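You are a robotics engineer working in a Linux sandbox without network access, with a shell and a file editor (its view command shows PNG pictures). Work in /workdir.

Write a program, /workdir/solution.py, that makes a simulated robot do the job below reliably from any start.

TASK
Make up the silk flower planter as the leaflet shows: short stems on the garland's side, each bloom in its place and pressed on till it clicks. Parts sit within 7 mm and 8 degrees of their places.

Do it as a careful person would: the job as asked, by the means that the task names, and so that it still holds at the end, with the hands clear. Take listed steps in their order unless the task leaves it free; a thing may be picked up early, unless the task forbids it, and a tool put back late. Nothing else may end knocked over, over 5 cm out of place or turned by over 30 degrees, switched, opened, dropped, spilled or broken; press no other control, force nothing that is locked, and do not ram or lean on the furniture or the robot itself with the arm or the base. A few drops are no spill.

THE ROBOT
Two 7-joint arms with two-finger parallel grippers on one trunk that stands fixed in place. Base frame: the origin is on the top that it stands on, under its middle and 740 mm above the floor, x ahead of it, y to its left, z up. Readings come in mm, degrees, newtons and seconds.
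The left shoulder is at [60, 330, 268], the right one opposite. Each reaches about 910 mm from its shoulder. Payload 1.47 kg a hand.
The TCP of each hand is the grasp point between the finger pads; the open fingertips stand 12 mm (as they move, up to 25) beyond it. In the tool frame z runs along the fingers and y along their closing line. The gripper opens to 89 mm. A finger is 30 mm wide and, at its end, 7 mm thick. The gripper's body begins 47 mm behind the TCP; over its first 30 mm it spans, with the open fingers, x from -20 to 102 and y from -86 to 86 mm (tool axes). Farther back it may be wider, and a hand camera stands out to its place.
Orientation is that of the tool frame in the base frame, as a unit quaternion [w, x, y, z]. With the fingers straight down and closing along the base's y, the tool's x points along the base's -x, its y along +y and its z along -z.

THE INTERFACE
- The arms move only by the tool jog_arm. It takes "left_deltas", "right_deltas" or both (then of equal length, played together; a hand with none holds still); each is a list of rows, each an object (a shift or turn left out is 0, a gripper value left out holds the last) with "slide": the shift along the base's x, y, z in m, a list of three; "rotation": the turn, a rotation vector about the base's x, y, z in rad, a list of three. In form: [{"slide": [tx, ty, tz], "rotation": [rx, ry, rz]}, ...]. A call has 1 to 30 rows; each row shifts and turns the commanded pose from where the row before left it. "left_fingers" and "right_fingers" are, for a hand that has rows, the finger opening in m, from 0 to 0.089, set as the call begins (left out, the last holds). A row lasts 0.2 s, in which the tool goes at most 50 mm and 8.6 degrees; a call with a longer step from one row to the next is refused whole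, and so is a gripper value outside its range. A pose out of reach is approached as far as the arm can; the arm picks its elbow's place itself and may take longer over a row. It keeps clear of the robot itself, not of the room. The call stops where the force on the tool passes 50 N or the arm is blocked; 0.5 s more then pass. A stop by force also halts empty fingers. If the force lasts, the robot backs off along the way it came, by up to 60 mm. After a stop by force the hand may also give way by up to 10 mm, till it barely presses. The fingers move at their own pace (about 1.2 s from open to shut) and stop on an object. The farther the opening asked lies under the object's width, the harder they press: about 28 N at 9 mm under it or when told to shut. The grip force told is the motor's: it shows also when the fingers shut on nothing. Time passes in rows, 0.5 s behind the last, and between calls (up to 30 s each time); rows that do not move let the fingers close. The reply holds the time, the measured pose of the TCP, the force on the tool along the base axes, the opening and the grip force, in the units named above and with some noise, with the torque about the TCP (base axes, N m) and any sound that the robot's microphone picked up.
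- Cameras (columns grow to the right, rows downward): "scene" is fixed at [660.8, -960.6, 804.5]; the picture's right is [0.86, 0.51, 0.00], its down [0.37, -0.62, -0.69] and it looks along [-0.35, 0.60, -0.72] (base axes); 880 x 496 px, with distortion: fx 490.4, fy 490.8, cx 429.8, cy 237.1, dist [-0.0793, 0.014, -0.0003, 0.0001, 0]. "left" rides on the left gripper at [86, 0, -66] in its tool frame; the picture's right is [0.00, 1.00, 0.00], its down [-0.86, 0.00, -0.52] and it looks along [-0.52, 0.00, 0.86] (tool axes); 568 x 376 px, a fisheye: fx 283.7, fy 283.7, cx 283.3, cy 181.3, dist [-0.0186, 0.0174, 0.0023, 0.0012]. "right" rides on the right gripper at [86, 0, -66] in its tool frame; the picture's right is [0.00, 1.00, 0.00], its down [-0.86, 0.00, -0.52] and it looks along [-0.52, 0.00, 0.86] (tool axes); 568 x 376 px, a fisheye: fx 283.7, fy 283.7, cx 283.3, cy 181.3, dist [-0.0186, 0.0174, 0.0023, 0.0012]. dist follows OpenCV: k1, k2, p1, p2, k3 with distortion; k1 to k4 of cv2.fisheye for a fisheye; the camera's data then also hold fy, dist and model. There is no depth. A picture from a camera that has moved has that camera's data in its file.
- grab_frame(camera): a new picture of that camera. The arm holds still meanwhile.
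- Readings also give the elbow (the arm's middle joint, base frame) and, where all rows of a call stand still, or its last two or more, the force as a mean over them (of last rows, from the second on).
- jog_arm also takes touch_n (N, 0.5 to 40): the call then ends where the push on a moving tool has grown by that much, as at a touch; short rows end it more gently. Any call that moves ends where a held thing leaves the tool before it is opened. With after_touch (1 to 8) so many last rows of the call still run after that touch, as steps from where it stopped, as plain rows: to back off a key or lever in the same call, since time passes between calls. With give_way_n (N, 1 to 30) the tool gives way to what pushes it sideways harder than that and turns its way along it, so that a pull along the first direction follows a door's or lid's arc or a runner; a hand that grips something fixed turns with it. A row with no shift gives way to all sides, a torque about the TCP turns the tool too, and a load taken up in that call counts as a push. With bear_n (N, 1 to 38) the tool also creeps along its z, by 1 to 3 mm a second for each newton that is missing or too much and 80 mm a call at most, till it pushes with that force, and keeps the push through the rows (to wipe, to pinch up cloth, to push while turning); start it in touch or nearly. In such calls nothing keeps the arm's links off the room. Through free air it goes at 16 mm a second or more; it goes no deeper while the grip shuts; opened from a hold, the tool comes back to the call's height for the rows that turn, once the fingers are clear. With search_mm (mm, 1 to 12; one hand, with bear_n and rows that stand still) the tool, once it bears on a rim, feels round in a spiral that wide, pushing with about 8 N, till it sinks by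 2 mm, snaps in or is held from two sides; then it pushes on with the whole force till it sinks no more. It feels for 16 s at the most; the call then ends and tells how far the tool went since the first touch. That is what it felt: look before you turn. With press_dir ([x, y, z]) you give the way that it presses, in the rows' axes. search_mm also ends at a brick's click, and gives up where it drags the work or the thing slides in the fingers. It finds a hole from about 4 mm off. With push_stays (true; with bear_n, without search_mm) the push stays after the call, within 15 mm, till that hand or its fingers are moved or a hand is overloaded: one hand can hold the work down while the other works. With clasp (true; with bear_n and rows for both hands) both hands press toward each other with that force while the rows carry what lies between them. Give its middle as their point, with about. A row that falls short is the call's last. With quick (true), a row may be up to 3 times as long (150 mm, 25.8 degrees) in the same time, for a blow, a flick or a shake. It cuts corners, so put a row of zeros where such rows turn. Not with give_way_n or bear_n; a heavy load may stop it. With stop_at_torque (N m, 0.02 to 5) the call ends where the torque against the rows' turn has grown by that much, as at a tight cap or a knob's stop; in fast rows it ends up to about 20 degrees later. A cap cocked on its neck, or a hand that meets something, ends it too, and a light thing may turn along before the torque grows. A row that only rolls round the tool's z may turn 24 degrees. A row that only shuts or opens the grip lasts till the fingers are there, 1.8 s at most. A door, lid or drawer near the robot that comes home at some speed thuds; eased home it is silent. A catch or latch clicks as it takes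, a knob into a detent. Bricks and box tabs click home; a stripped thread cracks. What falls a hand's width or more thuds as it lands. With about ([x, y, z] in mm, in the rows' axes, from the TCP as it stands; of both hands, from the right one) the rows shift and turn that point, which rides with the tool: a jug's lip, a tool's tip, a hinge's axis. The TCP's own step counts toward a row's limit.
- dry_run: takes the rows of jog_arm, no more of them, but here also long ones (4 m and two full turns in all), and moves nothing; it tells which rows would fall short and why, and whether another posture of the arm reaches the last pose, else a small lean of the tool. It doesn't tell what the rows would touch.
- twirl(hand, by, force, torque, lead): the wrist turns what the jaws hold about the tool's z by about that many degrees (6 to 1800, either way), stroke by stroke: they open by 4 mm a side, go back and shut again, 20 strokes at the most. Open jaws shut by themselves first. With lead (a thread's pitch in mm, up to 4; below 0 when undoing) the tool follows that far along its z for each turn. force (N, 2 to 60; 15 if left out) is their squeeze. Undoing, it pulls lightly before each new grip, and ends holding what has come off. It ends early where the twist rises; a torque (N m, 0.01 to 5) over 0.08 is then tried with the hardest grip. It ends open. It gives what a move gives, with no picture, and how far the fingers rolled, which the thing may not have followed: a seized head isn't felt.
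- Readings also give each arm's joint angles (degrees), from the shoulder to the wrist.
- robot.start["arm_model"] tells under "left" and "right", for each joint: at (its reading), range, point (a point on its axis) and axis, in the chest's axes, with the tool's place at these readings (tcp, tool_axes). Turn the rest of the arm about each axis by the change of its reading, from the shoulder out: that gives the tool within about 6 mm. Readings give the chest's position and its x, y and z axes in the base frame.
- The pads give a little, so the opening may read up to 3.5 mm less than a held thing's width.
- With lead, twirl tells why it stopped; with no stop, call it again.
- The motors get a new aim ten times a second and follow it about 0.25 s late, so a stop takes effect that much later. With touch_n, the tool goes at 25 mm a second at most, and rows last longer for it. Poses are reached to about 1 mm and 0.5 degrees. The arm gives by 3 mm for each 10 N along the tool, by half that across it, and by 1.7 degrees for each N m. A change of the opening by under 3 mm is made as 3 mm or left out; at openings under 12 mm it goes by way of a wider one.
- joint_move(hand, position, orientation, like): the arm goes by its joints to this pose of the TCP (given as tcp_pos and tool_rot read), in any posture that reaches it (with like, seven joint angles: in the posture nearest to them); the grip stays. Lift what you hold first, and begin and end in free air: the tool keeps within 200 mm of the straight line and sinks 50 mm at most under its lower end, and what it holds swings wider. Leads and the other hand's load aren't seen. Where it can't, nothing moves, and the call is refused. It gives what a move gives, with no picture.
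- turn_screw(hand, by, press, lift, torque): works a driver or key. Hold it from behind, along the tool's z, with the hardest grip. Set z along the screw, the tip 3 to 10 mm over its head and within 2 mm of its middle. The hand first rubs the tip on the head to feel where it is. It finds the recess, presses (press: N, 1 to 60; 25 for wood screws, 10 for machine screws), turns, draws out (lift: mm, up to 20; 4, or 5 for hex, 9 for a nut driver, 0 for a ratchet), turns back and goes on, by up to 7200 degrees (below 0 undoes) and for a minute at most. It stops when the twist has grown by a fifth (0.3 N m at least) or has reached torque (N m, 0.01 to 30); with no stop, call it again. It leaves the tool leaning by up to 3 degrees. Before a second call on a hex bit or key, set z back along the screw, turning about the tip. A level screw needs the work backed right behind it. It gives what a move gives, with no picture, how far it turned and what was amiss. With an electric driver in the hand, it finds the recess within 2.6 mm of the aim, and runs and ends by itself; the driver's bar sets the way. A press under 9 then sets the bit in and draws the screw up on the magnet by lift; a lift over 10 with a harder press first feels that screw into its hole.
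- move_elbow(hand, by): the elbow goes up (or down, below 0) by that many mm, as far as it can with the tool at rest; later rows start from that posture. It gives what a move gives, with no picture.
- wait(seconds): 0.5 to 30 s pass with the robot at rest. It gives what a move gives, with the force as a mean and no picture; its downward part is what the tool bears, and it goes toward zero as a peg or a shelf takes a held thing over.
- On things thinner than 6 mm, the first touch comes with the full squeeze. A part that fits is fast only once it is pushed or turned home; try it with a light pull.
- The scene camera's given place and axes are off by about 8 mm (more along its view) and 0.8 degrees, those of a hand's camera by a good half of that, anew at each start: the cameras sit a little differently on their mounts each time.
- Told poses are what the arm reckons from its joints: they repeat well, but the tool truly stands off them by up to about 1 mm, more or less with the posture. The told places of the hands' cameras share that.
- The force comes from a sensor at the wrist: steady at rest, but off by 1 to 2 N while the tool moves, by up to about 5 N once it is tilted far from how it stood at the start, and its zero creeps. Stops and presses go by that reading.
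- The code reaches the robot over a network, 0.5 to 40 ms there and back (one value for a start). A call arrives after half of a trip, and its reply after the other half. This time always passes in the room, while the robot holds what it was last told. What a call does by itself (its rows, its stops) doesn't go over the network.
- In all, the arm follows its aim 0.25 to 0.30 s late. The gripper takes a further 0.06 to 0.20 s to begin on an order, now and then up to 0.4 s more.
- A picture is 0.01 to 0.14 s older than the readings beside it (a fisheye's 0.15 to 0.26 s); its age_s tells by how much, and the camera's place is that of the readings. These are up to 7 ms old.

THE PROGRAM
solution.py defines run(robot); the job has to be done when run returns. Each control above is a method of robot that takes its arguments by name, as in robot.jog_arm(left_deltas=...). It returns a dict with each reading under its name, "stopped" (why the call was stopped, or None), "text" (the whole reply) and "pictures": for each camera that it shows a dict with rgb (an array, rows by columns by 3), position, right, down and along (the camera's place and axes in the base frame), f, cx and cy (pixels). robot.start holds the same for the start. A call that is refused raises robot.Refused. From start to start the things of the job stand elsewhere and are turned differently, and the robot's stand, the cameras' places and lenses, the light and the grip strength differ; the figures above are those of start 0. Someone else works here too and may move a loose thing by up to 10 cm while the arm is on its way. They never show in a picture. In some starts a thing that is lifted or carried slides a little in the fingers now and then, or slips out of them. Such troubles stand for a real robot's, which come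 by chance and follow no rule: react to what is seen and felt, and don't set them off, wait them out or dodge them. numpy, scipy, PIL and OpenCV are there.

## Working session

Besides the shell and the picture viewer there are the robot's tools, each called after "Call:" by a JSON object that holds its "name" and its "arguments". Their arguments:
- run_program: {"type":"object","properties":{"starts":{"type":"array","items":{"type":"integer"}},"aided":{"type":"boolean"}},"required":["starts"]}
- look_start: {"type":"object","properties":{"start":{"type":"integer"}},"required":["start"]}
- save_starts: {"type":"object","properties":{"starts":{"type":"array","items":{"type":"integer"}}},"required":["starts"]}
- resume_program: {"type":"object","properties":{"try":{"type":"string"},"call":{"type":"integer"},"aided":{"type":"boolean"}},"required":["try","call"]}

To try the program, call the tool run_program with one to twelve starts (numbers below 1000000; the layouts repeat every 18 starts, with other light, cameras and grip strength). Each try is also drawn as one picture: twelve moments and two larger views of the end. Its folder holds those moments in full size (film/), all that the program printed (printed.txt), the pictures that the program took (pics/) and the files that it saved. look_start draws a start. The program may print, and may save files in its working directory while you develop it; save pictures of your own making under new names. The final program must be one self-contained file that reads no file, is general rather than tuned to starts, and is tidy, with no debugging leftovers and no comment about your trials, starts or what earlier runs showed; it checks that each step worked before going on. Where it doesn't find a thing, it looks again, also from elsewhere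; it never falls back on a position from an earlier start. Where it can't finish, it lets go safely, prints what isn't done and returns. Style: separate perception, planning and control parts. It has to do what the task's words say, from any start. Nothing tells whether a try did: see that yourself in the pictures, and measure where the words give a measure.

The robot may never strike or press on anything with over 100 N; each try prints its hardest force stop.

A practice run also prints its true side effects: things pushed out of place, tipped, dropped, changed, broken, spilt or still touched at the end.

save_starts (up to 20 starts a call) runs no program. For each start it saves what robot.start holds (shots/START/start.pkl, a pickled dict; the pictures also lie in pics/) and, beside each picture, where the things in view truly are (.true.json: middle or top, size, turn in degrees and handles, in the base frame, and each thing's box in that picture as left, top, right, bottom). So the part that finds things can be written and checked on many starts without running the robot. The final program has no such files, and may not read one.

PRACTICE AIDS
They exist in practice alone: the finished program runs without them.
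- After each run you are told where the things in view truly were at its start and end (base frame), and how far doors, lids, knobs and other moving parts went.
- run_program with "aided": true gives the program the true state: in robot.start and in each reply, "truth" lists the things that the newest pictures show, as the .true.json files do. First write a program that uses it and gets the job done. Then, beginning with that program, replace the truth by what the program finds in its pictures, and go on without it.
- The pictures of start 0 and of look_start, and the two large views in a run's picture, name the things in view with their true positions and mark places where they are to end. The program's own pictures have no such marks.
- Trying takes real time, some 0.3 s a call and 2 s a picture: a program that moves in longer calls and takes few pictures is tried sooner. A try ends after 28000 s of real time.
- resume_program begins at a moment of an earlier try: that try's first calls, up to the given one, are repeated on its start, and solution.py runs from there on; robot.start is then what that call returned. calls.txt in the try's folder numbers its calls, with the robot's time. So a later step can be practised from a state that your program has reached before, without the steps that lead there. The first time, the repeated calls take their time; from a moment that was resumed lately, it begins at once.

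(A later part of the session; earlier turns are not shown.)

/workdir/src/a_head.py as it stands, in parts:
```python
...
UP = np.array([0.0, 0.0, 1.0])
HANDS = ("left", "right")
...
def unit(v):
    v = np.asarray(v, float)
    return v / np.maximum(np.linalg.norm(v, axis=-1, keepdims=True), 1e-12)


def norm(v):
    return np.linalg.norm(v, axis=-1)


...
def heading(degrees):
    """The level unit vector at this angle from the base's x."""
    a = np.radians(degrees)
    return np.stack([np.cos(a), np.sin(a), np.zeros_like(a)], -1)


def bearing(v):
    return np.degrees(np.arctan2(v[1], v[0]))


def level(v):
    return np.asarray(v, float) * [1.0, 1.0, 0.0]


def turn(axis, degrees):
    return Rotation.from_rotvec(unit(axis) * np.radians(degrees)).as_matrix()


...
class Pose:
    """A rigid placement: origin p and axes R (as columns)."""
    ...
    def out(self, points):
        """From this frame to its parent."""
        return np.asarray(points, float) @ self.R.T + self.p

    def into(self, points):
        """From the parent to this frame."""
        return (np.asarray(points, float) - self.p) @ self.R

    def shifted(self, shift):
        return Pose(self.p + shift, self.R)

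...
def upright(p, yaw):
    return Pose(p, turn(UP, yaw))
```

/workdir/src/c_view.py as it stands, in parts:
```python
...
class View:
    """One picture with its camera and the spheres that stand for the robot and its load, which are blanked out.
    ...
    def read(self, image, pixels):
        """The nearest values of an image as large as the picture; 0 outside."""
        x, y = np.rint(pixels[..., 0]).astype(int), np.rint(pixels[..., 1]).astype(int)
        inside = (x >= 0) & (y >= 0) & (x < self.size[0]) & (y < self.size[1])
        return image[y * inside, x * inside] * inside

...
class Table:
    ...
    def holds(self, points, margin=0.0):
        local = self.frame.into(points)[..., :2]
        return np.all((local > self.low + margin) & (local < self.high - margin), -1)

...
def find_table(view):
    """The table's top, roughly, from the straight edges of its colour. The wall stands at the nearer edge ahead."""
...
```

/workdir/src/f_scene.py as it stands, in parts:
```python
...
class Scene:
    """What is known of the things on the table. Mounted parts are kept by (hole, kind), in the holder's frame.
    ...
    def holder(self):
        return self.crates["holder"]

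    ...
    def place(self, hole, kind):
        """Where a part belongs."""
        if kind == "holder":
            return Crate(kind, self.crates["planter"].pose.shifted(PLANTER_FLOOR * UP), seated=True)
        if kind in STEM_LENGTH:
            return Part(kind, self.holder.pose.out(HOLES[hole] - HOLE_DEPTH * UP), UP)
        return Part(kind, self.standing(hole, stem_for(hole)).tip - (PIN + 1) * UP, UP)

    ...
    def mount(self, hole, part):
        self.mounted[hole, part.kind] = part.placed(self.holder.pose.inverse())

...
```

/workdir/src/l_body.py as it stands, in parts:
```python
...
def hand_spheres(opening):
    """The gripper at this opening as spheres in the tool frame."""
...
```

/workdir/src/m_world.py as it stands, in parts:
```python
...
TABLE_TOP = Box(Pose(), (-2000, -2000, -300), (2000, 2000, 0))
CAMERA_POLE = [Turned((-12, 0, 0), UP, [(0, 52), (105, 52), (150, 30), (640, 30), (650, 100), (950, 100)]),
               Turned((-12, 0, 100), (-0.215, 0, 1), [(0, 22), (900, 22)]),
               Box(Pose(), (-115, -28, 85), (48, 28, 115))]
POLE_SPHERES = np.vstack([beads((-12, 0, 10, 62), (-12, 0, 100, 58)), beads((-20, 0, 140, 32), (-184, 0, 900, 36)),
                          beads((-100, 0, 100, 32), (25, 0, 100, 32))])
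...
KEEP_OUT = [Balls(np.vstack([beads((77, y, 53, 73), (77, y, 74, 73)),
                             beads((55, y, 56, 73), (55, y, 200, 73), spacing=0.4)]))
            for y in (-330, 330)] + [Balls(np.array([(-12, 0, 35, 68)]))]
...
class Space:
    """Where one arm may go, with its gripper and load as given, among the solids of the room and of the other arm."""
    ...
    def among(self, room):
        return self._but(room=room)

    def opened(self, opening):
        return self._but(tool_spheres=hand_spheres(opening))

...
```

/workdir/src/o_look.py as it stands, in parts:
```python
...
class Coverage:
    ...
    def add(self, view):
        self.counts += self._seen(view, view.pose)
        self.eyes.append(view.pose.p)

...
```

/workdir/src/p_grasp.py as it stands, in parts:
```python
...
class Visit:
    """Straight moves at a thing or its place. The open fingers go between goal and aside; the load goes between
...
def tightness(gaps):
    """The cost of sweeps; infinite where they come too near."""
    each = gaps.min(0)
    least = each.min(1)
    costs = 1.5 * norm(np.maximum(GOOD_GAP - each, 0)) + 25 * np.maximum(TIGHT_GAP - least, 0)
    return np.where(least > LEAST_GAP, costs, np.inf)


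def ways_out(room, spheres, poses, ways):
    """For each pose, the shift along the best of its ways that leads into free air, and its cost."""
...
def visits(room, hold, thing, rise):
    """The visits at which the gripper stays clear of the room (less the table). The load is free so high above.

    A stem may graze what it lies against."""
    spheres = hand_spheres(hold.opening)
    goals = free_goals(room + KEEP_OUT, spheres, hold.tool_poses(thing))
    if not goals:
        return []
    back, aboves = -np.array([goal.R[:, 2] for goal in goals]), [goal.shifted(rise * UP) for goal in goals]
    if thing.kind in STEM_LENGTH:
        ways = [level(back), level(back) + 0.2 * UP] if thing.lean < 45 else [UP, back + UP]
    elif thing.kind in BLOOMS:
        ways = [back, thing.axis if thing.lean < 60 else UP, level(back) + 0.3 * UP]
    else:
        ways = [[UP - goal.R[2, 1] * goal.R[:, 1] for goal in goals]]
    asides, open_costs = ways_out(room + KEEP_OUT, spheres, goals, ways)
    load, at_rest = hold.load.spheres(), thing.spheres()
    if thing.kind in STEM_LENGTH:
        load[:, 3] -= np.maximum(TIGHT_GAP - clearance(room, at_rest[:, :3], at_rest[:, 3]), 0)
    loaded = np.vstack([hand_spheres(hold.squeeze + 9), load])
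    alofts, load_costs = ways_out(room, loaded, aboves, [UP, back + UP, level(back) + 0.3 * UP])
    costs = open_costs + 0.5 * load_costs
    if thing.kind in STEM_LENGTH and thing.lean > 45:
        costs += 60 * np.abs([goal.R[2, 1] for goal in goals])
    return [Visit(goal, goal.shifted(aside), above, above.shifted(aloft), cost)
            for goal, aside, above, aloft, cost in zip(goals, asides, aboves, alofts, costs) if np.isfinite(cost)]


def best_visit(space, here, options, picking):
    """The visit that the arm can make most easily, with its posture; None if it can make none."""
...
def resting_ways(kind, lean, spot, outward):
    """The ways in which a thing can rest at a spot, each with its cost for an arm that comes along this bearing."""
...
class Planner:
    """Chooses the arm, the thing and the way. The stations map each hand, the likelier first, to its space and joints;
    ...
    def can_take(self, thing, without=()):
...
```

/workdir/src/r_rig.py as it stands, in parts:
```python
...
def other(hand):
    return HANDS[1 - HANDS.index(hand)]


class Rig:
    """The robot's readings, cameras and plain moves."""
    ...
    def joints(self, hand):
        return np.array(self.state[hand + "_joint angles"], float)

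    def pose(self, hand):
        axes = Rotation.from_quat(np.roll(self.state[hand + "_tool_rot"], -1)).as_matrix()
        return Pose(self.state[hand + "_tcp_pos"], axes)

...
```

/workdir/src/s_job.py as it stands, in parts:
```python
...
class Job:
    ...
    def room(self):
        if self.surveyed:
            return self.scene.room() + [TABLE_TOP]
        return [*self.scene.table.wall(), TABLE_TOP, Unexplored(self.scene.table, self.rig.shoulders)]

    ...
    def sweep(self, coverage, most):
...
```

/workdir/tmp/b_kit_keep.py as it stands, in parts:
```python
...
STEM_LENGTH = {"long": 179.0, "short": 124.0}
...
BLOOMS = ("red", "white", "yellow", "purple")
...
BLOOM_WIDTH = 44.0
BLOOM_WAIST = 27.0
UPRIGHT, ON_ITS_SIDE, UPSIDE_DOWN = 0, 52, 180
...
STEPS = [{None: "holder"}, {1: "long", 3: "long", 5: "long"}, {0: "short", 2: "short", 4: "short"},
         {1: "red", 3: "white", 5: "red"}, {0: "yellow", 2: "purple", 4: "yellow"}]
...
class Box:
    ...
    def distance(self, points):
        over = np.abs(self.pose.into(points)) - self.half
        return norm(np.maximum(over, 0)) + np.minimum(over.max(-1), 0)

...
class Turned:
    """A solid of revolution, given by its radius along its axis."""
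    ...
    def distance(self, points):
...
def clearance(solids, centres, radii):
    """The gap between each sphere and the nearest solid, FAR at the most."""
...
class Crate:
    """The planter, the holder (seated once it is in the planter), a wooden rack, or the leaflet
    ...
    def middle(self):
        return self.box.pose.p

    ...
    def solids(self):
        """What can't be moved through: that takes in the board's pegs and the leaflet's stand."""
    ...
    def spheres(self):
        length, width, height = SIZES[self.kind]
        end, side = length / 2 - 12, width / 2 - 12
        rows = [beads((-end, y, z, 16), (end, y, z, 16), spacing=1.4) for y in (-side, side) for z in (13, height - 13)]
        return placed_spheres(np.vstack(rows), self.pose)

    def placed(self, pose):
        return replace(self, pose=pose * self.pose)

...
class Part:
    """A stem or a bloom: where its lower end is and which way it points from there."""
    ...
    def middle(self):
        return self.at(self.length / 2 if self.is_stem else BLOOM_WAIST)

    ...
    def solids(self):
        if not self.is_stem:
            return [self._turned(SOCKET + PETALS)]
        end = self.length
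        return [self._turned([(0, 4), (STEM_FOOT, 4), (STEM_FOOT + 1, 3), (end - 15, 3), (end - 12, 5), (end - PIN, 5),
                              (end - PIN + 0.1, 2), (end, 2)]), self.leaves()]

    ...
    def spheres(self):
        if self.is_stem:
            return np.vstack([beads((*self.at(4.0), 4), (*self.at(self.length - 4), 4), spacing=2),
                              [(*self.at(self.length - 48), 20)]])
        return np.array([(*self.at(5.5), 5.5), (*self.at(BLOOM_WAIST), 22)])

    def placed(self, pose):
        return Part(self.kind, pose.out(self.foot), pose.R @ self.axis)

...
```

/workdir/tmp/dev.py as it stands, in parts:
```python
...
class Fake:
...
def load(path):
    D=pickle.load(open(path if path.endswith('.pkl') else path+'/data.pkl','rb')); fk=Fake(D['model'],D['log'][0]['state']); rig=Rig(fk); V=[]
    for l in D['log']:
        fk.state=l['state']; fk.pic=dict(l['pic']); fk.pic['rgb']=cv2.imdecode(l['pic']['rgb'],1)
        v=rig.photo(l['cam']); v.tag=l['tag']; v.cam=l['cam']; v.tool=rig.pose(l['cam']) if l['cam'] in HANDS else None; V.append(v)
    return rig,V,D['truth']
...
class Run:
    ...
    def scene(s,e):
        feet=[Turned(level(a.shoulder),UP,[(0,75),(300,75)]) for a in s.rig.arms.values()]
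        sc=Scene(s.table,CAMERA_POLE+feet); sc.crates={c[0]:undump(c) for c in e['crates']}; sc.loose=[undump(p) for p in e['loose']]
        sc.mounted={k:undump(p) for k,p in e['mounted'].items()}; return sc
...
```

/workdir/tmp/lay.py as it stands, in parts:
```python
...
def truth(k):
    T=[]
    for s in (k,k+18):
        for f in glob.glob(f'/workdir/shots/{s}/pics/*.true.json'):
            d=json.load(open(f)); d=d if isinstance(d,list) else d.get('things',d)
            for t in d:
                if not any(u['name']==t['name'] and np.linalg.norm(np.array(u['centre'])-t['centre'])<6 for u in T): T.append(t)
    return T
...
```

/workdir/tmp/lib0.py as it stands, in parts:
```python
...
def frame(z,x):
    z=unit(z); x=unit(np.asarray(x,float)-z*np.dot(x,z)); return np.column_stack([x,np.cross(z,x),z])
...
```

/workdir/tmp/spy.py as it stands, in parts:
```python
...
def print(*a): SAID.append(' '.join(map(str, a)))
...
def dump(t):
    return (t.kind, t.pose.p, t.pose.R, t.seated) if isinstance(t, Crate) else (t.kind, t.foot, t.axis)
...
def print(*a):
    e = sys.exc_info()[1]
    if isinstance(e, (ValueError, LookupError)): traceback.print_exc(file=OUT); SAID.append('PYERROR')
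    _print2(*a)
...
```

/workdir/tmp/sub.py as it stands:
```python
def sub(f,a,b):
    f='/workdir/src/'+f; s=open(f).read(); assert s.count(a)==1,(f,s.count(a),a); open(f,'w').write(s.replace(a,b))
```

```bash
cd /workdir && head -50 tmp/lay.py; echo ------; head -40 tmp/t125c.py; echo -----; head -40 tmp/t131d.py; echo ----; cat tmp/mkres.py tmp/res.py | head -70; echo ----; ls shots/165 shots/165/pics; ls shots | sort -n | tr '\n' ' '; sed -n 1,75p src/e_find.py
```

```text
import json,glob,numpy as np
def truth(k):
    T=[]
    for s in (k,k+18):
        for f in glob.glob(f'/workdir/shots/{s}/pics/*.true.json'):
            d=json.load(open(f)); d=d if isinstance(d,list) else d.get('things',d)
            for t in d:
                if not any(u['name']==t['name'] and np.linalg.norm(np.array(u['centre'])-t['centre'])<6 for u in T): T.append(t)
    return T
if __name__=='__main__':
    print(open(glob.glob('/workdir/shots/0/pics/*scene.true.json')[0]).read()[:900])
    for k in range(18):
        T=truth(k); from collections import Counter
        print(k,dict(Counter(t['name'] for t in T)))
------
src=open('/workdir/tmp/t125b.py').read()
head,rest=src.split('\n',1)
exec(head)
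_old=Crate.solids
def solids(self):
    if self.kind!='leaflet': return _old(self)
    x=LEAFLET[0]/2+4
    face=Box(self.box.pose,-self.box.half-4,self.box.half+[4,12,4])
    steps=[Box(self.pose,(-x,0.5*h,0),(x,200-0.2*(h-60),h)) for h in (60,120,180,240)]
    return [face,*steps,Box(self.pose,(-x,0,0),(x,200,10))]
Crate.solids=solids
exec(rest.split("W=C.views(896")[0])
-----
exec(open('/workdir/tmp/clean.py').read())
C=Clean('048',131)
C.rig.cameras['left'].correction=np.array([-0.64,0.79,-6.91,-0.59,-0.19,-0.31])
_f=find_stems
def find_stems(hull):
    r=_f(hull); lf=[b for b in hull.pale][0]
    for s in r: print('     stem',s.kind,s.middle,'share',round(fit(s,hull.views,hull.walls,reaches=(2,))[1],2),'from leaflet',lf.distance(s.probes()).round())
    return r
for a,b in ((574,616),(622,654),(660,695),(701,734),(740,774)):
    V=C.views(a,b); C.table=measure_table(C.table,V)
    sc=Run.scene(C,pickle.load(open('/workdir/tmp/sc131.pkl','rb'))); sc.garland_known=True
    sc.take_stock(V); print(a,b,sc.unseen(),C.table.low,C.table.high)
    t=time.time(); pl=C.planner(sc).next_move('short',sc.place(4,'short')); print('  ->',pl and (pl.hand,pl.thing.kind,pl.mounting,round(pl.cost)),round(time.time()-t))
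----
# usage: mkres.py RUN call  -> writes tmp/res.py which seeds the job's knowledge from the last 'plan' event before the call
exec(open('/workdir/tmp/dev.py').read())
nm,n=sys.argv[1],int(sys.argv[2]); R=Run(nm); e=R.event('plan',n)
L=lambda d:(d[0],np.asarray(d[1]).tolist(),np.asarray(d[2]).tolist(),bool(getattr(undump(d),'seated',False)))
cor={h:[l['corr'] for l in R.L if l['cam']==h and l['n']<=n][-1].tolist() for h in HANDS if any(l['cam']==h and l['n']<=n for l in R.L)}
t=R.D['table']
open('/workdir/tmp/res.py','w').write(f'''
MODEL={R.D['model']!r}
_job_init=Job.__init__
def _seeded(self, robot):
    robot.start = dict(robot.start, arm_model=MODEL); robot.start.setdefault('chest position', {list(R.L[0]['state']['chest position'])!r})
    _job_init(self, robot); rig=self.rig
    und=lambda d: Crate(d[0],Pose(d[1],d[2]),d[3]) if d[0] in SIZES or d[0]=='leaflet' else Part(d[0],np.array(d[1]),np.array(d[2]))
    feet=[Turned(level(a.shoulder),UP,[(0,75),(300,75)]) for a in rig.arms.values()]
    sc=self.scene=Scene(Table(Pose({t[0].tolist()},{t[1].tolist()}),np.array({t[2].tolist()}),np.array({t[3].tolist()}),10.),CAMERA_POLE+feet)
    sc.crates={{c[0]:und(c) for c in {[L(c) for c in e['crates']]!r}}}; sc.loose=[und(c) for c in {[L(c) for c in e['loose']]!r}]
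    sc.mounted={{k:und(p) for k,p in { {k:L(p) for k,p in e['mounted'].items()}!r}.items()}}; sc.garland_known=sc.seated
    for h,c in {cor!r}.items():
        rig.cameras[h].correction=np.array(c)
        if any(c): self.calibrated.add(h); self.refined.add(h)
Job.__init__=_seeded
Job.MOST_MOVES={int(sys.argv[3]) if len(sys.argv)>3 else 60}
''')

MODEL={'left': {'at': [-59.0, -26.81, 21.84, 119.41, 9.81, 85.9, 140.26], 'range': [[-175.0, 175.0], [-116.0, 118.0], [-175.0, 175.0], [-3.0, 181.0], [-175.0, 175.0], [-95.0, 178.0], [-175.0, 175.0]], 'point': [[60.0, 330.0, 0.0], [60.0, 330.0, 0.0], [-8.1, 216.7, 261.5], [31.1, 243.9, 283.5], [305.3, 457.3, 334.5], [305.3, 457.3, 334.5], [363.4, 505.9, 237.4]], 'axis': [[0.0, 0.0, -1.0], [-0.8572, 0.515, 0.0], [0.2323, 0.3867, -0.8925], [-0.6247, 0.7627, 0.1678], [-0.7635, -0.6416, 0.0735], [-0.6434, 0.7655, -0.0022], [0.0001, 0.0029, 1.0]], 'slides': [False, False, False, False, False, False, False], 'tcp': [363.4, 505.5, 87.6], 'tool_axes': [[-1.0, -0.0054, 0.0001], [-0.0054, 1.0, -0.0029], [-0.0001, -0.0029, -1.0]]}, 'right': {'at': [47.25, 6.95, 3.68, 91.76, -0.45, 81.34, -129.02], 'range': [[-175.0, 175.0], [-116.0, 118.0], [-175.0, 175.0], [-3.0, 181.0], [-175.0, 175.0], [-95.0, 178.0], [-175.0, 175.0]], 'point': [[60.0, -330.0, 0.0], [60.0, -330.0, 0.0], [84.1, -304.0, 290.9], [116.9, -263.5, 284.5], [338.0, 8.2, 309.4], [338.0, 8.2, 309.4], [385.8, 67.2, 212.3]], 'axis': [[0.0, 0.0, 1.0], [-0.7343, 0.6788, 0.0], [0.0821, 0.0888, 0.9927], [-0.776, 0.6307, 0.0078], [0.6225, 0.7679, -0.1511], [-0.7768, 0.6298, 0.0], [-0.0003, -0.0004, -1.0]], 'slides': [False, False, False, False, False, False, False], 'tcp': [385.7, 67.2, 62.5], 'tool_axes': [[-1.0, 0.0002, 0.0004], [0.0002, 1.0, -0.0004], [-0.0003, -0.0004, -1.0]]}}
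_job_init=Job.__init__
def _seeded(self, robot):
    robot.start = dict(robot.start, arm_model=MODEL); robot.start.setdefault('chest position', [-0.2, 0.1, 267.8])
    _job_init(self, robot); rig=self.rig
    und=lambda d: Crate(d[0],Pose(d[1],d[2]),d[3]) if d[0] in SIZES or d[0]=='leaflet' else Part(d[0],np.array(d[1]),np.array(d[2]))
    feet=[Turned(level(a.shoulder),UP,[(0,75),(300,75)]) for a in rig.arms.values()]
    sc=self.scene=Scene(Table(Pose([0.0, 0.0, 0.0],[[-0.7009092642998512, 0.7132504491541815, 0.0], [-0.7132504491541815, -0.7009092642998512, 0.0], [0.0, 0.0, 1.0000000000000002]]),np.array([-1139.2415647238845, -258.91615060932446]),np.array([379.07200848622534, 605.3741805998269])),CAMERA_POLE+feet)
    sc.crates={c[0]:und(c) for c in [('leaflet', [556.1438436472991, 99.50407041643575, 6.914704049422484e-05], [[-0.7637836335678, 0.6454723550190145, 4.195307036184018e-07], [-0.6454723550191488, -0.7637836335675835, -5.774467989793724e-07], [-5.229526003257908e-08, -7.118398855839704e-07, 0.9999999999997453]], False), ('planter', [338.6219246486399, 268.8289527193444, 0.0], [[-0.7063291686962506, 0.7078835394673786, 0.0], [-0.7078835394673786, -0.7063291686962506, 0.0], [0.0, 0.0, 1.0]], False), ('block', [533.1796566608787, 434.3061156659285, 7.185324433657755e-06], [[-0.7076838961554953, 0.7065291948123426, 3.318471634025519e-08], [-0.7065291948123389, -0.7076838961554954, 7.971268159089382e-08], [7.980362609323356e-08, 3.296541016528981e-08, 0.9999999999999964]], False), ('board', [165.84883232832024, 67.65190354587159, 1.1057952941428163e-05], [[-0.7070413634739467, 0.7071721928476092, 7.748063572868021e-08], [-0.7071721928476123, -0.7070413634739475, -2.1526156266643176e-08], [3.955931519777196e-08, -7.00120339485985e-08, 0.9999999999999967]], False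), ('holder', [337.84758237200833, 267.8492285787958, 7.916647218827798], [[-0.7097557843670896, 0.7044478073980813, 0.00011493255972449724], [-0.7044477524748523, -0.7097557798458658, 0.00031146190116230647], [0.0003009827019187668, 0.00014009790257581392, 0.9999999448909936]], True)]}; sc.loose=[und(c) for c in [('red', [80.33965766932982, 79.9502136091862, 1.2718615346473285], [1.9824646763706052e-09, -6.994797438678886e-09, 1.0], False), ('yellow', [215.8360538787533, 125.73684759208639, 10.012294971425613], [-5.817884727765916e-10, 7.5952764470181e-09, 1.0], False), ('yellow', [186.701978386035, -60.083088369757135, 0.6205426993837736], [1.710997445218135e-09, -6.5642022467970186e-09, 1.0], False), ('purple', [296.8113835254483, 38.60650932086859, 0.3627453115382271], [-3.0820154726907238e-09, -4.0486077196179335e-09, 1.0], False)]]
    sc.mounted={k:und(p) for k,p in {(1, 'long'): ('long', [-63.8218038159082, 15.712572508281355, 17.48711593531052], [-0.0029181324925156827, -0.0020331500959357195, 0.9999936753817203], False), (3, 'long'): ('long', [21.40211631746996, 16.642487618313474, 17.859111669800505], [-0.005576780332471803, 0.0019843947792468823, 0.9999824806957786], False), (5, 'long'): ('long', [105.12690943631458, 17.53586778762299, 18.176844918010342], [0.006151273018997898, -0.02432181411484093, 0.9996852560673325], False), (0, 'short'): ('short', [-106.13767198087146, -16.408045489579557, 17.89369420120171], [0.02588544166957058, 0.007253251106208962, 0.9996386018246599], False), (2, 'short'): ('short', [-19.964369523537812, -16.22135932376319, 17.035291352881426], [-0.007881178667048674, 0.01200158705947999, 0.999896919152605], False), (4, 'short'): ('short', [62.00017219952042, -14.802421679691818, 18.096443959437323], [0.016769865475357144, -0.015723883183613997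, 0.9997357306356345], False), (1, 'red'): ('red', [-64.3471593590877, 15.347237662083117, 186.48598437972845], [0.0003009827019187668, 0.00014009790257581392, 0.9999999448909936], False)}.items()}; sc.garland_known=sc.seated
    for h,c in {'left': [3.6466515293889827, -0.46951386768695613, 9.717593174788178, 0.029553087682449117, 0.24412681120737711, -0.026688060274859364], 'right': [3.737872185195304, 1.414094466061653, -0.10577329221934079, -0.1278583716427525, -0.01147288365083535, -0.1216885240014323]}.items():
        rig.cameras[h].correction=np.array(c)
        if any(c): self.calibrated.add(h); self.refined.add(h)
Job.__init__=_seeded
Job.MOST_MOVES=3
_s2=Job.__init__
def _s3(self, robot):
    _s2(self, robot)
    thing=min((p for p in self.scene.loose if p.kind=='red'),key=lambda p:norm(p.middle-[80,80,27])); self.scene.remove(thing)
    axis=turn((0,1,0),12)@-UP; point=np.array([11-FINGER_HALF_WIDTH,0,fingertip(BLOOM_WIDTH)-11])
    hold=Hold(Part('red',point-BLOOM_WAIST*axis,axis),62,33,20)
    self.plan=Transfer('left',hold,thing,None,None,None,True); self.hold=hold; self.rig.loads['left']=hold.load; self.hand='left'
Job.__init__=_s3
----
shots/165:
pics
start.pkl

shots/165/pics:
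000_left.json
000_left.png
000_left.true.json
000_right.json
000_right.png
000_right.true.json
000_scene.json
000_scene.png
000_scene.true.json
0 1 2 3 4 5 6 7 8 9 10 11 12 13 14 15 16 17 18 19 20 21 22 23 24 25 26 27 28 29 30 31 32 33 34 35 125 126 131 165 1008 1009 1010 1011 1012 1013 1014 1015 1016 1017 1018 1019 1020 1021 1022 1023 1024 1025 1026 1027 1028 1029 1030 1031 1032 1033 1034 1035 1036 1037 1038 1039 1040 1041 1042 1043 1044 1045 1046 1047 1048 1049 1050 1051 1052 1053 1054 1055 1056 1057 1058 1059 1060 1061 1062 1063 1064 1065 1066 1067 1068 1069 1070 1071 1072 1073 1074 1075 1076 1077 1078 1079 1080 1081 1082 1083 1084 1085 1086 1087 1088 1089 1090 1091 1092 1093 1094 1095 1096 1097 1098 1099 1100 1101 1102 1103 1104 1105 1106 1107 1108 1109 1110 1111 1112 1113 1114 1115 1116 1117 1118 1119 1120 1121 1122 1123 1124 1125 1126 1127 1128 1129 1130 1131 1132 1133 1134 1135 1136 1137 1138 1139 1140 1141 1142 1143 1144 1145 1146 1147 class Hull:
    """The space over the table that no view shows to be empty, colour by colour, apart from what is known."""
    COARSE, FINE = 9.0, 3.0

    def __init__(self, views, table, crates, known):
        self.views, self.table = views, table
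        self.walls = [wall for crate in crates for wall in crate.walls()]
        self.pale = [crate.box for crate in crates if crate.kind in ("planter", "leaflet")]
        self.solids = [solid for crate in crates for solid in crate.solids()] + known
        cells = table.points(self.COARSE, np.arange(self.COARSE / 2, 200, self.COARSE)).reshape(-1, 3)
        self.cells = cells[table.holds(cells, 10)]
        self.classes = shown(views, self.cells, grow=4)

    def _kept(self, points, colours, grow):
        classes = shown(self.views, points, self.walls, grow)
        if colours == WHITE:
            for row, view in zip(classes, self.views):
                eye = view.pose.p
                ground = eye + (points - eye) * (eye[2] / np.maximum(eye[2] - points[:, 2:], 1))
                pale = [np.isfinite(box.crossed(eye, points)) for box in self.pale] + [~self.table.holds(ground, 25)]
                row[np.any(pale, 0) & (row & WHITE > 0)] = 0
        yes, no = votes(classes, colours)
        return points[(yes >= 2) & (yes >= 4 * no + 1)]

    def points(self, colours):
        yes, no = votes(self.classes, colours, TABLE)
        cells = self.cells[(yes >= 2) & (yes > 2 * no)]
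        cells = self._kept(cells[clearance(self.solids, cells, 0.0) > -2], colours, 4)
        within = self.FINE * grid(*[(-1, 0, 1)] * 3).reshape(-1, 3) @ self.table.frame.R.T
        points = (cells[:, None] + within).reshape(-1, 3)
        return self._kept(points[clearance(self.solids, points, 0.0) > 2.5], colours, 0)


def longest_line(points):
    """A point on, and the way of, the longest unbroken straight row of the points, and that row's points."""
    a = points[RANDOM.integers(len(points), size=4000)]
    b = points[RANDOM.integers(len(points), size=4000)]
    pairs = np.flatnonzero((norm(a - b) > 30) & (norm(a - b) < 170))[:700]
    best = (0, None)
    for start, way in zip(a[pairs], unit(b - a)[pairs]):
        along = (points - start) @ way
        close = (norm(points - start - along[:, None] * way) < 3.5) & (np.abs(along) < 190)
        filled = np.bincount(((along[close] + 190) / 5).astype(int), minlength=77)
        gains = np.cumsum(np.where(filled > 0, 1 + 0.03 * np.minimum(filled, 6), -0.8))
        end = np.argmax(gains - np.minimum.accumulate(gains))
        begin = np.argmin(gains[:end + 1])
        if gains[end] - gains[begin] > best[0]:
            best = gains[end] - gains[begin], close & (along + 190 > 5 * begin + 5) & (along + 190 < 5 * end + 5)
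    return points[best[1]] if best[0] > 11 else None


def stems_on_line(middle, line, views, walls, kinds):
    """The stems along a line whose length and leaves suit the pictures best, each with its worth."""
    options = []
    for way in (line, -line):
        spots = middle + np.arange(-230.0, 230.0)[:, None] * way
        yes, no = votes(shown(views, spots, walls, grow=1), GREEN)
        green = np.cumsum(np.where(spots[:, 2] < -3, -3, (yes - 2 * no) / np.maximum(yes + 2 * no, 2)))
        ring = 9 * heading(np.arange(0, 360, 30.0)) @ axes_from(way, (0.36, 0.48, 0.8)).T
        yes, no = votes(shown(views, spots[:, None] + ring, walls), GREEN)
        leafy = np.cumsum(np.minimum((yes > no).mean(1), 0.4))
        for kind in kinds:
            length = STEM_LENGTH[kind]
            feet = np.arange(int(232 - length), 229)
            ends = feet + int(length)
            floating = np.minimum(spots[feet, 2], spots[ends, 2]) > 42
            worth = (green[ends] - green[feet]) / 124 + (leafy[ends - 42] - leafy[ends - 60]) / 40 - 0.2 * floating
            peaks = np.flatnonzero(worth == ndimage.maximum_filter1d(worth, 13))
            options += [(worth[k], Part(kind, spots[feet[k]], way)) for k in peaks]
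    options.sort(key=lambda option: -option[0])
    return [option for option in options[:5] if option[0] > options[0][0] - 0.3]


def best_stem(middle, line, views, walls, kinds=tuple(STEM_LENGTH)):
    """The stem that fits best along a line, the share of its outline that is seen, and its worth.
```

```bash
cd /workdir && cat > tmp/mc.py <<'EOF'
exec(open('/workdir/tmp/dev.py').read())
exec(open('/workdir/tmp/lay.py').read().split("if __name__")[0])
def layout(k):
    S=pickle.load(open(f'/workdir/shots/{k}/start.pkl','rb')); rig=Rig(Fake(S['arm_model'],S)); T=truth(k)
    table=find_table(View(S['pictures']['scene'],rig.cameras['scene'],POLE_SPHERES))
    sc=Scene(table,CAMERA_POLE+[Turned(level(a),UP,[(0,75),(300,75)]) for a in rig.shoulders])
    for t in T:
        c=level(t['centre'])
        if t['name']=='garland planter': sc.add(Crate('planter',upright(c,t['yaw'])))
        if t['name']=='bloom board': sc.add(Crate('board',upright(c,t['yaw'])))
        if 'block' in t['name'] or 'rack' in t['name']: sc.add(Crate('block',upright(c,t['yaw'])))
        if 'leaflet' in t['name']: sc.add(Crate('leaflet',upright(c-96.5*heading(t['yaw']+90),t['yaw'])))
    sc.add(sc.place(None,'holder')); sc.garland_known=True
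    return rig,sc,T
def planner(rig,sc):
    order=sorted(HANDS,key=lambda h:norm(rig.arms[h].shoulder-sc.holder.middle))
    return Planner(sc,{h:(Space(rig.arms[h],hand_spheres(50),[],rig.solids(other(h))[:1]),rig.joints(h)) for h in order},[])
def fill(sc,n):
    sc.mounted={}
    todo=[(h,k) for st in STEPS[1:] for h,k in st.items()]
    for h,k in todo[:n]: sc.mount(h,sc.place(h,k))
    return todo[n]
def drop(sc,kind,src,rng):
    for _ in range(1000):
        a=src[rng.integers(len(src))]
        if rng.random()<0.4: spot=a+rng.uniform(30,110)*heading(rng.uniform(0,360))
        else: spot=a+rng.choice([rng.random(),1.0])*(level(sc.holder.middle)+rng.uniform(-105,105)*sc.holder.pose.R[:,0]-a)+level(rng.normal(0,60,3))
        lean=90 if kind in STEM_LENGTH else rng.choice([UPRIGHT,ON_ITS_SIDE,ON_ITS_SIDE,UPSIDE_DOWN])
        ways=resting_ways(kind,lean,spot,rng.uniform(0,360)); p=ways[rng.integers(len(ways))][1]; s=p.spheres()
        feet=[Turned(level(f),UP,[(0,62),(300,62)]) for f in ((60,330,0),(60,-330,0))]
        if sc.table.holds(s[:,:3],10).all() and clearance(sc.room()+CAMERA_POLE+feet,s[:,:3],s[:,3]).min()>0: return p
if __name__=='__main__':
    which,N=sys.argv[1],int(sys.argv[2]); out=[]
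    for k in range(18):
        rig,sc,T=layout(k); rng=np.random.default_rng(k)
        src=[level(t['centre']) for t in T if t['name'].endswith(which)]
        t0=time.time(); bad=0
        for i in range(N):
            n=int(rng.integers(6,12) if which=='bloom' else rng.integers(0,6)); hole,kind=fill(sc,n); sc.loose=[]
            p=drop(sc,kind,src,rng); sc.loose=[p]
            ok=planner(rig,sc).can_take(p); bad+=not ok
            out.append((k,n,kind,p.foot,p.axis,ok))
        print(k,sorted(sc.crates),len(src),'bad',bad,'of',N,round(time.time()-t0),flush=True)
        pickle.dump(out,open(f'/workdir/tmp/mc_{which}.pkl','wb'))
EOF
python - <<'EOF'
exec(open('/workdir/tmp/lay.py').read().split("if __name__")[0])
print({t['name'] for k in range(18) for t in truth(k)})
EOF
export OMP_NUM_THREADS=1 OPENBLAS_NUM_THREADS=1
(timeout 550 python tmp/mc.py bloom 40 > tmp/mc_bloom.txt 2>&1 &) ; timeout 550 python tmp/mc.py stem 40 > tmp/mc_stem.txt 2>&1; sleep 5; cat tmp/mc_bloom.txt tmp/mc_stem.txt
```

```text
{'bloom board', 'long stem', 'silk bloom', 'stem block', 'garland planter', 'planter leaflet', 'stem holder', 'short stem'}
0 ['block', 'holder', 'leaflet', 'planter'] 6 bad 0 of 40 8
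1 ['block', 'board', 'holder', 'leaflet', 'planter'] 6 bad 0 of 40 15
2 ['block', 'holder', 'leaflet', 'planter'] 6 bad 0 of 40 12
3 ['block', 'board', 'holder', 'leaflet', 'planter'] 6 bad 1 of 40 11
4 ['block', 'holder', 'leaflet', 'planter'] 6 bad 3 of 40 9
5 ['block', 'board', 'holder', 'leaflet', 'planter'] 6 bad 0 of 40 13
6 ['block', 'holder', 'leaflet', 'planter'] 6 bad 1 of 40 9
7 ['block', 'holder', 'leaflet', 'planter'] 6 bad 2 of 40 11
8 ['block', 'board', 'holder', 'leaflet', 'planter'] 6 bad 0 of 40 13
9 ['block', 'holder', 'leaflet', 'planter'] 6 bad 2 of 40 14
10 ['block', 'holder', 'leaflet', 'planter'] 6 bad 0 of 40 13
11 ['block', 'board', 'holder', 'leaflet', 'planter'] 6 bad 0 of 40 11
12 ['block', 'holder', 'leaflet', 'planter'] 6 bad 1 of 40 15
13 ['block', 'board', 'holder', 'leaflet', 'planter'] 6 bad 0 of 40 13
14 ['block', 'board', 'holder', 'leaflet', 'planter'] 6 bad 1 of 40 11
0 ['block', 'holder', 'leaflet', 'planter'] 6 bad 0 of 40 10
1 ['block', 'board', 'holder', 'leaflet', 'planter'] 6 bad 1 of 40 13
2 ['block', 'holder', 'leaflet', 'planter'] 6 bad 1 of 40 20
3 ['block', 'board', 'holder', 'leaflet', 'planter'] 6 bad 0 of 40 7
4 ['block', 'holder', 'leaflet', 'planter'] 6 bad 0 of 40 9
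5 ['block', 'board', 'holder', 'leaflet', 'planter'] 6 bad 0 of 40 7
6 ['block', 'holder', 'leaflet', 'planter'] 6 bad 0 of 40 6
7 ['block', 'holder', 'leaflet', 'planter'] 6 bad 0 of 40 8
8 ['block', 'board', 'holder', 'leaflet', 'planter'] 6 bad 0 of 40 9
9 ['block', 'holder', 'leaflet', 'planter'] 6 bad 1 of 40 11
10 ['block', 'holder', 'leaflet', 'planter'] 6 bad 0 of 40 7
11 ['block', 'board', 'holder', 'leaflet', 'planter'] 6 bad 0 of 40 12
12 ['block', 'holder', 'leaflet', 'planter'] 6 bad 0 of 40 9
13 ['block', 'board', 'holder', 'leaflet', 'planter'] 6 bad 2 of 40 11
14 ['block', 'board', 'holder', 'leaflet', 'planter'] 6 bad 0 of 40 14
15 ['block', 'holder', 'leaflet', 'planter'] 6 bad 0 of 40 9
16 ['block', 'holder', 'leaflet', 'planter'] 6 bad 0 of 40 8
17 ['block', 'holder', 'leaflet', 'planter'] 6 bad 0 of 40 7
```

```bash
cd /workdir && cat tmp/mc_bloom.txt | tail -3 && cat > tmp/shove0.py <<'EOF'
SHOVE_OPENING = 16.0


def shove_visits(room, bloom, way):
    """Visits at which the fingertips come down behind a bloom and push it along the table, from goal to above."""
    spheres, goals, forward = hand_spheres(SHOVE_OPENING), [], unit(way)
    for slant, yaw in itertools.product((0, 15, 30, 45, 60), range(0, 360, 30)):
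        axes = turn(UP, bearing(way) + yaw) @ turn((0, 1, 0), 180 + slant)
        centres = spheres[:, :3] @ axes.T
        lift = 4 - (centres[:, 2] - spheres[:, 3]).min()
        tips = level(centres[centres[:, 2] + lift < BLOOM_WAIST])
        behind = ((tips - tips.mean(0)) @ forward).max() + BLOOM_WIDTH / 2 + 8
        if axes[:, 2] @ forward > -0.3:
            goals.append(Pose(level(bloom.middle) - tips.mean(0) - behind * forward + lift * UP, axes))
    room = room + KEEP_OUT
    ends, back = [goal.shifted(way) for goal in goals], -np.array([goal.R[:, 2] for goal in goals])
    asides, down_costs = ways_out(room + bloom.solids(), spheres, goals, [back, UP])
    alofts, up_costs = ways_out(room, spheres, ends, [back, UP])
    costs = down_costs + up_costs + tightness(sweep(room, spheres, goals, np.tile(way, (len(goals), 1))))
    return [Visit(goal, goal.shifted(aside), end, end.shifted(aloft), cost + 20 * abs(goal.R[:, 1] @ forward))
            for goal, aside, end, aloft, cost in zip(goals, asides, ends, alofts, costs) if np.isfinite(cost)]


def shove(self, bloom):
    """The hand and the visit that push a bloom to where it can be taken; None if there are none."""
    room = self.scene.room([bloom])
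    ways = np.multiply.outer((60, 100, 140), heading(np.arange(0, 360, 20))).reshape(-1, 3)
    tracks = bloom.middle + np.multiply.outer(np.linspace(0, 1, 12), ways)
    gaps = clearance(room + self.scene.fixtures, tracks, BLOOM_WIDTH / 2)
    free = (gaps.min(0) > min(gaps[0, 0] - 1, 3)) & self.scene.table.holds(tracks[-1], 70)
    for k in sorted(np.flatnonzero(free), key=lambda k: 0.1 * norm(ways[k]) - gaps[-1, k]):
        options = shove_visits(room, bloom, ways[k])
        for hand, (space, here) in self.stations.items():
            visit = best_visit(space.opened(SHOVE_OPENING).among(room + [TABLE_TOP]), here, options, picking=True)
            if visit and self.can_take(bloom.placed(Pose(0.8 * ways[k])), [bloom]):
                return hand, visit
    return None
Planner.shove=shove
EOF
cat > tmp/mc2.py <<'EOF'
exec(open('/workdir/tmp/mc.py').read().split("if __name__=='__main__':\n    which")[0])
if not hasattr(Planner,'shove'): exec(open('/workdir/tmp/shove0.py').read())
L={}
for k,n,kind,foot,axis,ok in pickle.load(open('/workdir/tmp/mc_bloom.pkl','rb')):
    if ok: continue
    if k not in L: L[k]=layout(k)
    rig,sc,T=L[k]; fill(sc,n); p=Part(kind,foot,axis); sc.loose=[p]; P=planner(rig,sc); t=time.time()
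    near={c:round(float(min(s.distance(p.middle[None])[0] for s in sc.crates[c].solids()))) for c in sc.crates}
    near['foot']=round(min(norm(level(p.middle-s)) for s in rig.shoulders)); near['pole']=round(norm(level(p.middle)-[-12,0,0])); near['wall']=round(sc.table.high[1]-sc.table.frame.into(p.middle)[1])
    r=P.shove(p)
    print(k,n,p.middle.round(),round(p.lean),{a:b for a,b in near.items() if b<150},'->',r and (r[0],round(r[1].cost),(r[1].above.p-r[1].goal.p).round(),r[1].goal.R[:,2]),round(time.time()-t),flush=True)
EOF
export OMP_NUM_THREADS=1 OPENBLAS_NUM_THREADS=1; timeout 550 python tmp/mc2.py
```

```text
15 ['block', 'holder', 'leaflet', 'planter'] 6 bad 2 of 40 15
16 ['block', 'holder', 'leaflet', 'planter'] 6 bad 0 of 40 12
17 ['block', 'holder', 'leaflet', 'planter'] 6 bad 0 of 40 11
3 9 [317. 158.  13.] 180 {'planter': 23, 'board': 76, 'holder': 33} -> ('left', 241, array([46., 39.,  0.]), array([-0.45,  0.54, -0.71])) 11
4 10 [124. 272.  13.] 180 {'planter': 133, 'holder': 145, 'foot': 87} -> None 5
4 10 [335. 158.  13.] 180 {'planter': 24, 'leaflet': 148, 'holder': 34} -> None 13
4 11 [37. 66. 13.] 180 {'pole': 82} -> None 4
6 7 [ 489. -313.   20.] 52 {'planter': 23, 'holder': 33} -> None 12
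7 9 [142. 308.  20.] 52 {'planter': 129, 'holder': 139, 'foot': 85} -> None 4
7 9 [220. 236.  27.] 0 {'planter': 23, 'holder': 33} -> None 8
9 9 [ 164. -350.   20.] 52 {'planter': 67, 'holder': 77, 'foot': 106} -> None 2
9 10 [ 196. -388.   20.] 52 {'planter': 23, 'holder': 33, 'foot': 148} -> None 5
12 7 [157. 278.  20.] 52 {'planter': 106, 'holder': 116, 'foot': 110} -> ('left', 125, array([30., 52.,  0.]), array([ 0.  ,  0.71, -0.71])) 5
14 8 [ 274. -287.   13.] 180 {'planter': 30, 'block': 100, 'holder': 40} -> None 11
15 11 [300. 133.  27.] 0 {'planter': 22, 'holder': 32} -> None 12
15 8 [386. 400.  20.] 52 {'planter': 23, 'block': 52, 'holder': 36} -> ('left', 150, array([-77., -64.,   0.]), array([ 0.45, -0.54, -0.71])) 9
```

```bash
cd /workdir && python - <<'EOF'
exec(open('/workdir/tmp/sub.py').read())
sub('p_grasp.py','''    A stem may graze what it lies against."""''','''    A stem or a fallen bloom may graze what it lies against."""''')
sub('p_grasp.py','''    if thing.kind in STEM_LENGTH:
        load[:, 3] -=''','''    if thing.kind in STEM_LENGTH or thing.kind in BLOOMS and thing.foot[2] < STEM_LENGTH["short"]:
        load[:, 3] -=''')
s=open('/workdir/tmp/mc.py').read()
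s=s.replace('''        if sc.table.holds(s[:,:3],10).all() and clearance(sc.room()+CAMERA_POLE+feet,s[:,:3],s[:,3]).min()>0: return p
''','''        room=sc.room()+CAMERA_POLE+feet
        if sc.table.holds(s[:,:3],10).all() and clearance(room,s[:,:3],s[:,3]).min()>0:
            way=heading(rng.uniform(0,360)); steps=np.arange(0,rng.uniform(1,100 if kind in BLOOMS else 30))
            g=clearance(room,s[:,:3]+steps[:,None,None]*way,s[:,3]).min(1)
            d=steps[np.argmax(g<0)] if (g<0).any() else steps[-1]
            p=p.placed(Pose(d*way+level(rng.normal(0,1.5,3))))
            if sc.table.holds(p.spheres()[:,:3],10).all(): return p
''')
open('/workdir/tmp/mc.py','w').write(s)
EOF
export OMP_NUM_THREADS=1 OPENBLAS_NUM_THREADS=1
(timeout 560 python tmp/mc.py bloom 60 > tmp/mc_bloom.txt 2>&1 &) ; timeout 560 python tmp/mc.py stem 60 > tmp/mc_stem.txt 2>&1; sleep 60; cut -d']' -f2 tmp/mc_bloom.txt | tr '\n' ';'; echo; cut -d']' -f2 tmp/mc_stem.txt | tr '\n' ';'
```

```text
 6 bad 1 of 60 19; 6 bad 5 of 60 19; 6 bad 1 of 60 21; 6 bad 3 of 60 20; 6 bad 3 of 60 21; 6 bad 4 of 60 24; 6 bad 1 of 60 16; 6 bad 5 of 60 24; 6 bad 1 of 60 17; 6 bad 2 of 60 18; 6 bad 3 of 60 20; 6 bad 2 of 60 18; 6 bad 5 of 60 23; 6 bad 1 of 60 17; 6 bad 4 of 60 21; 6 bad 5 of 60 15; 6 bad 4 of 60 18; 6 bad 0 of 60 15;
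 6 bad 2 of 60 16; 6 bad 0 of 60 15; 6 bad 3 of 60 29; 6 bad 0 of 60 14; 6 bad 0 of 60 14; 6 bad 0 of 60 14; 6 bad 1 of 60 17; 6 bad 0 of 60 10; 6 bad 0 of 60 15; 6 bad 3 of 60 20; 6 bad 0 of 60 12; 6 bad 0 of 60 19; 6 bad 0 of 60 12; 6 bad 1 of 60 21; 6 bad 1 of 60 25; 6 bad 0 of 60 12; 6 bad 0 of 60 13; 6 bad 1 of 60 14;
```

```bash
cd /workdir && export OMP_NUM_THREADS=1 OPENBLAS_NUM_THREADS=1; (sed 's/mc_bloom/mc_stem/; s/r=P.shove(p)/r=None/; s/min(s.distance(p.middle\[None\])\[0\]/min(s.distance(p.probes()).min()/' tmp/mc2.py > tmp/mc3.py; timeout 550 python tmp/mc3.py > tmp/mc3.txt 2>&1 &) ; timeout 570 python tmp/mc2.py; cat tmp/mc3.txt
```

```text
0 7 [ 224. -429.   20.] 52 {'planter': 33, 'holder': 43} -> None 7
1 8 [ 307. -316.   13.] 180 {'planter': 21, 'holder': 31} -> None 16
1 6 [ 267. -276.   13.] 180 {'planter': 23, 'block': 136, 'holder': 33} -> None 14
1 7 [ 191. -194.   13.] 180 {'planter': 20, 'block': 30, 'holder': 30} -> None 9
1 11 [ 271. -280.   20.] 52 {'planter': 22, 'block': 142, 'holder': 32} -> None 17
1 10 [ 376. -215.   13.] 180 {'planter': 23, 'holder': 33} -> None 17
2 6 [ 153. -334.   27.] 0 {'planter': 93, 'holder': 103, 'foot': 93} -> None 4
3 8 [427. 264.  13.] 180 {'planter': 23, 'block': 112, 'holder': 33} -> None 14
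3 9 [14. 70. 20.] 52 {'board': 49, 'pole': 74} -> None 3
3 10 [-104.   53.   13.] 180 {'pole': 106} -> ('left', 52, array([56., 21.,  0.]), array([ 0.54, -0.45, -0.71])) 14
4 11 [346. 170.  13.] 180 {'planter': 23, 'leaflet': 149, 'holder': 33} -> None 13
4 7 [252. 247.  20.] 52 {'planter': 22, 'holder': 32} -> None 11
4 6 [55. 28. 13.] 180 {'pole': 72} -> None 4
5 9 [ 46. 248.  13.] 180 {'board': 124, 'foot': 84} -> None 3
5 6 [123. 379.  20.] 52 {'foot': 80} -> None 3
5 11 [132. 269.  13.] 180 {'planter': 109, 'board': 78, 'holder': 121, 'foot': 94} -> None 3
5 11 [318. 164.  13.] 180 {'planter': 21, 'board': 68, 'holder': 31} -> None 15
6 6 [ 491. -397.   13.] 180 {'planter': 20, 'holder': 30} -> None 10
7 8 [146. 259.  13.] 180 {'planter': 91, 'holder': 103, 'foot': 112} -> ('right', 175, array([56., 21.,  0.]), array([-0.24,  0.66, -0.71])) 1
7 7 [371. 215.  13.] 180 {'planter': 23, 'holder': 33} -> None 14
7 9 [139. 309.  20.] 52 {'planter': 132, 'holder': 142, 'foot': 81} -> None 4
7 6 [221. 164.  13.] 180 {'planter': 23, 'holder': 33} -> None 8
7 11 [47. 41. 27.] 0 {'pole': 72} -> None 3
8 8 [ 193. -200.   27.] 0 {'planter': 60, 'block': 23, 'holder': 73} -> None 5
9 7 [ 142. -317.   20.] 52 {'planter': 99, 'holder': 109, 'foot': 83} -> None 4
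9 10 [ 329. -377.   20.] 52 {'planter': 21, 'holder': 31} -> None 16
10 6 [282. 299.  13.] 180 {'planter': 23, 'holder': 33} -> None 13
10 8 [ 72. -24.  20.] 52 {'pole': 88} -> None 10
10 6 [239. 252.  13.] 180 {'planter': 21, 'holder': 31} -> None 10
11 8 [ 110. -399.   27.] 0 {'foot': 85} -> None 2
11 8 [ 468. -283.   13.] 180 {'planter': 22, 'board': 109, 'holder': 32} -> None 14
12 7 [ 51. 244.  20.] 52 {'foot': 86} -> None 3
12 7 [104. 252.  20.] 52 {'planter': 130, 'holder': 142, 'foot': 89} -> None 3
12 9 [ 24. 257.  13.] 180 {'foot': 82} -> None 3
12 8 [139. 263.  20.] 52 {'planter': 107, 'holder': 118, 'foot': 104} -> None 4
12 11 [247. 248.  13.] 180 {'planter': 23, 'holder': 33} -> None 12
13 8 [ 304. -149.   20.] 52 {'planter': 26, 'block': 20, 'holder': 40} -> None 4
14 8 [ 463. -299.   13.] 180 {'planter': 21, 'board': 100, 'holder': 31} -> None 14
14 11 [ 480. -314.   13.] 180 {'planter': 23, 'board': 78, 'holder': 33} -> None 14
14 6 [ 265. -263.   20.] 52 {'planter': 21, 'block': 75, 'holder': 31} -> None 9
14 8 [ 279. -280.   27.] 0 {'planter': 22, 'block': 97, 'holder': 32} -> None 11
15 10 [61.  9. 13.] 180 {'pole': 73} -> None 4
15 11 [225. 240.  13.] 180 {'planter': 29, 'holder': 39} -> None 11
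15 9 [327. 160.  13.] 180 {'planter': 24, 'holder': 34} -> None 14
15 6 [52. 50. 13.] 180 {'pole': 81} -> None 4
15 8 [372. 210.  20.] 52 {'planter': 23, 'holder': 33} -> None 14
16 9 [220. 234.  13.] 180 {'planter': 21, 'holder': 31} -> None 9
16 8 [134. 293.  13.] 180 {'planter': 124, 'holder': 134, 'foot': 83} -> None 4
16 8 [382. 226.  20.] 52 {'planter': 23, 'holder': 33} -> None 15
16 10 [216. 230.  20.] 52 {'planter': 22, 'holder': 32} -> None 9
0 3 [ 144. -359.   16.] 78 {'planter': 96, 'block': 148, 'holder': 106, 'foot': 89} -> None 0
0 5 [ 218. -217.   16.] 78 {'block': 3} -> None 0
2 4 [ 183. -336.   16.] 78 {'planter': 19, 'block': 134, 'holder': 29, 'foot': 123} -> None 0
2 1 [38. 30. 15.] 83 {'block': 49, 'pole': 58} -> None 0
2 5 [ 156. -394.   16.] 78 {'planter': 21, 'holder': 31, 'foot': 115} -> None 0
6 0 [ 115. -260.   15.] 83 {'planter': 128, 'block': 121, 'holder': 138, 'foot': 89} -> None 0
9 4 [ 61. -48.  16.] 78 {'block': 27, 'pole': 88} -> None 0
9 5 [ 163. -307.   16.] 78 {'planter': 39, 'block': 118, 'holder': 49, 'foot': 105} -> None 0
9 2 [ 128. -346.   15.] 83 {'planter': 93, 'block': 102, 'holder': 103, 'foot': 70} -> None 0
13 5 [  62. -252.   16.] 78 {'planter': 144, 'block': 136, 'foot': 78} -> None 0
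14 3 [  23. -262.   16.] 78 {'block': 139, 'foot': 77} -> None 0
17 4 [131. 278.  16.] 78 {'planter': 123, 'holder': 133, 'foot': 88} -> None 0
```

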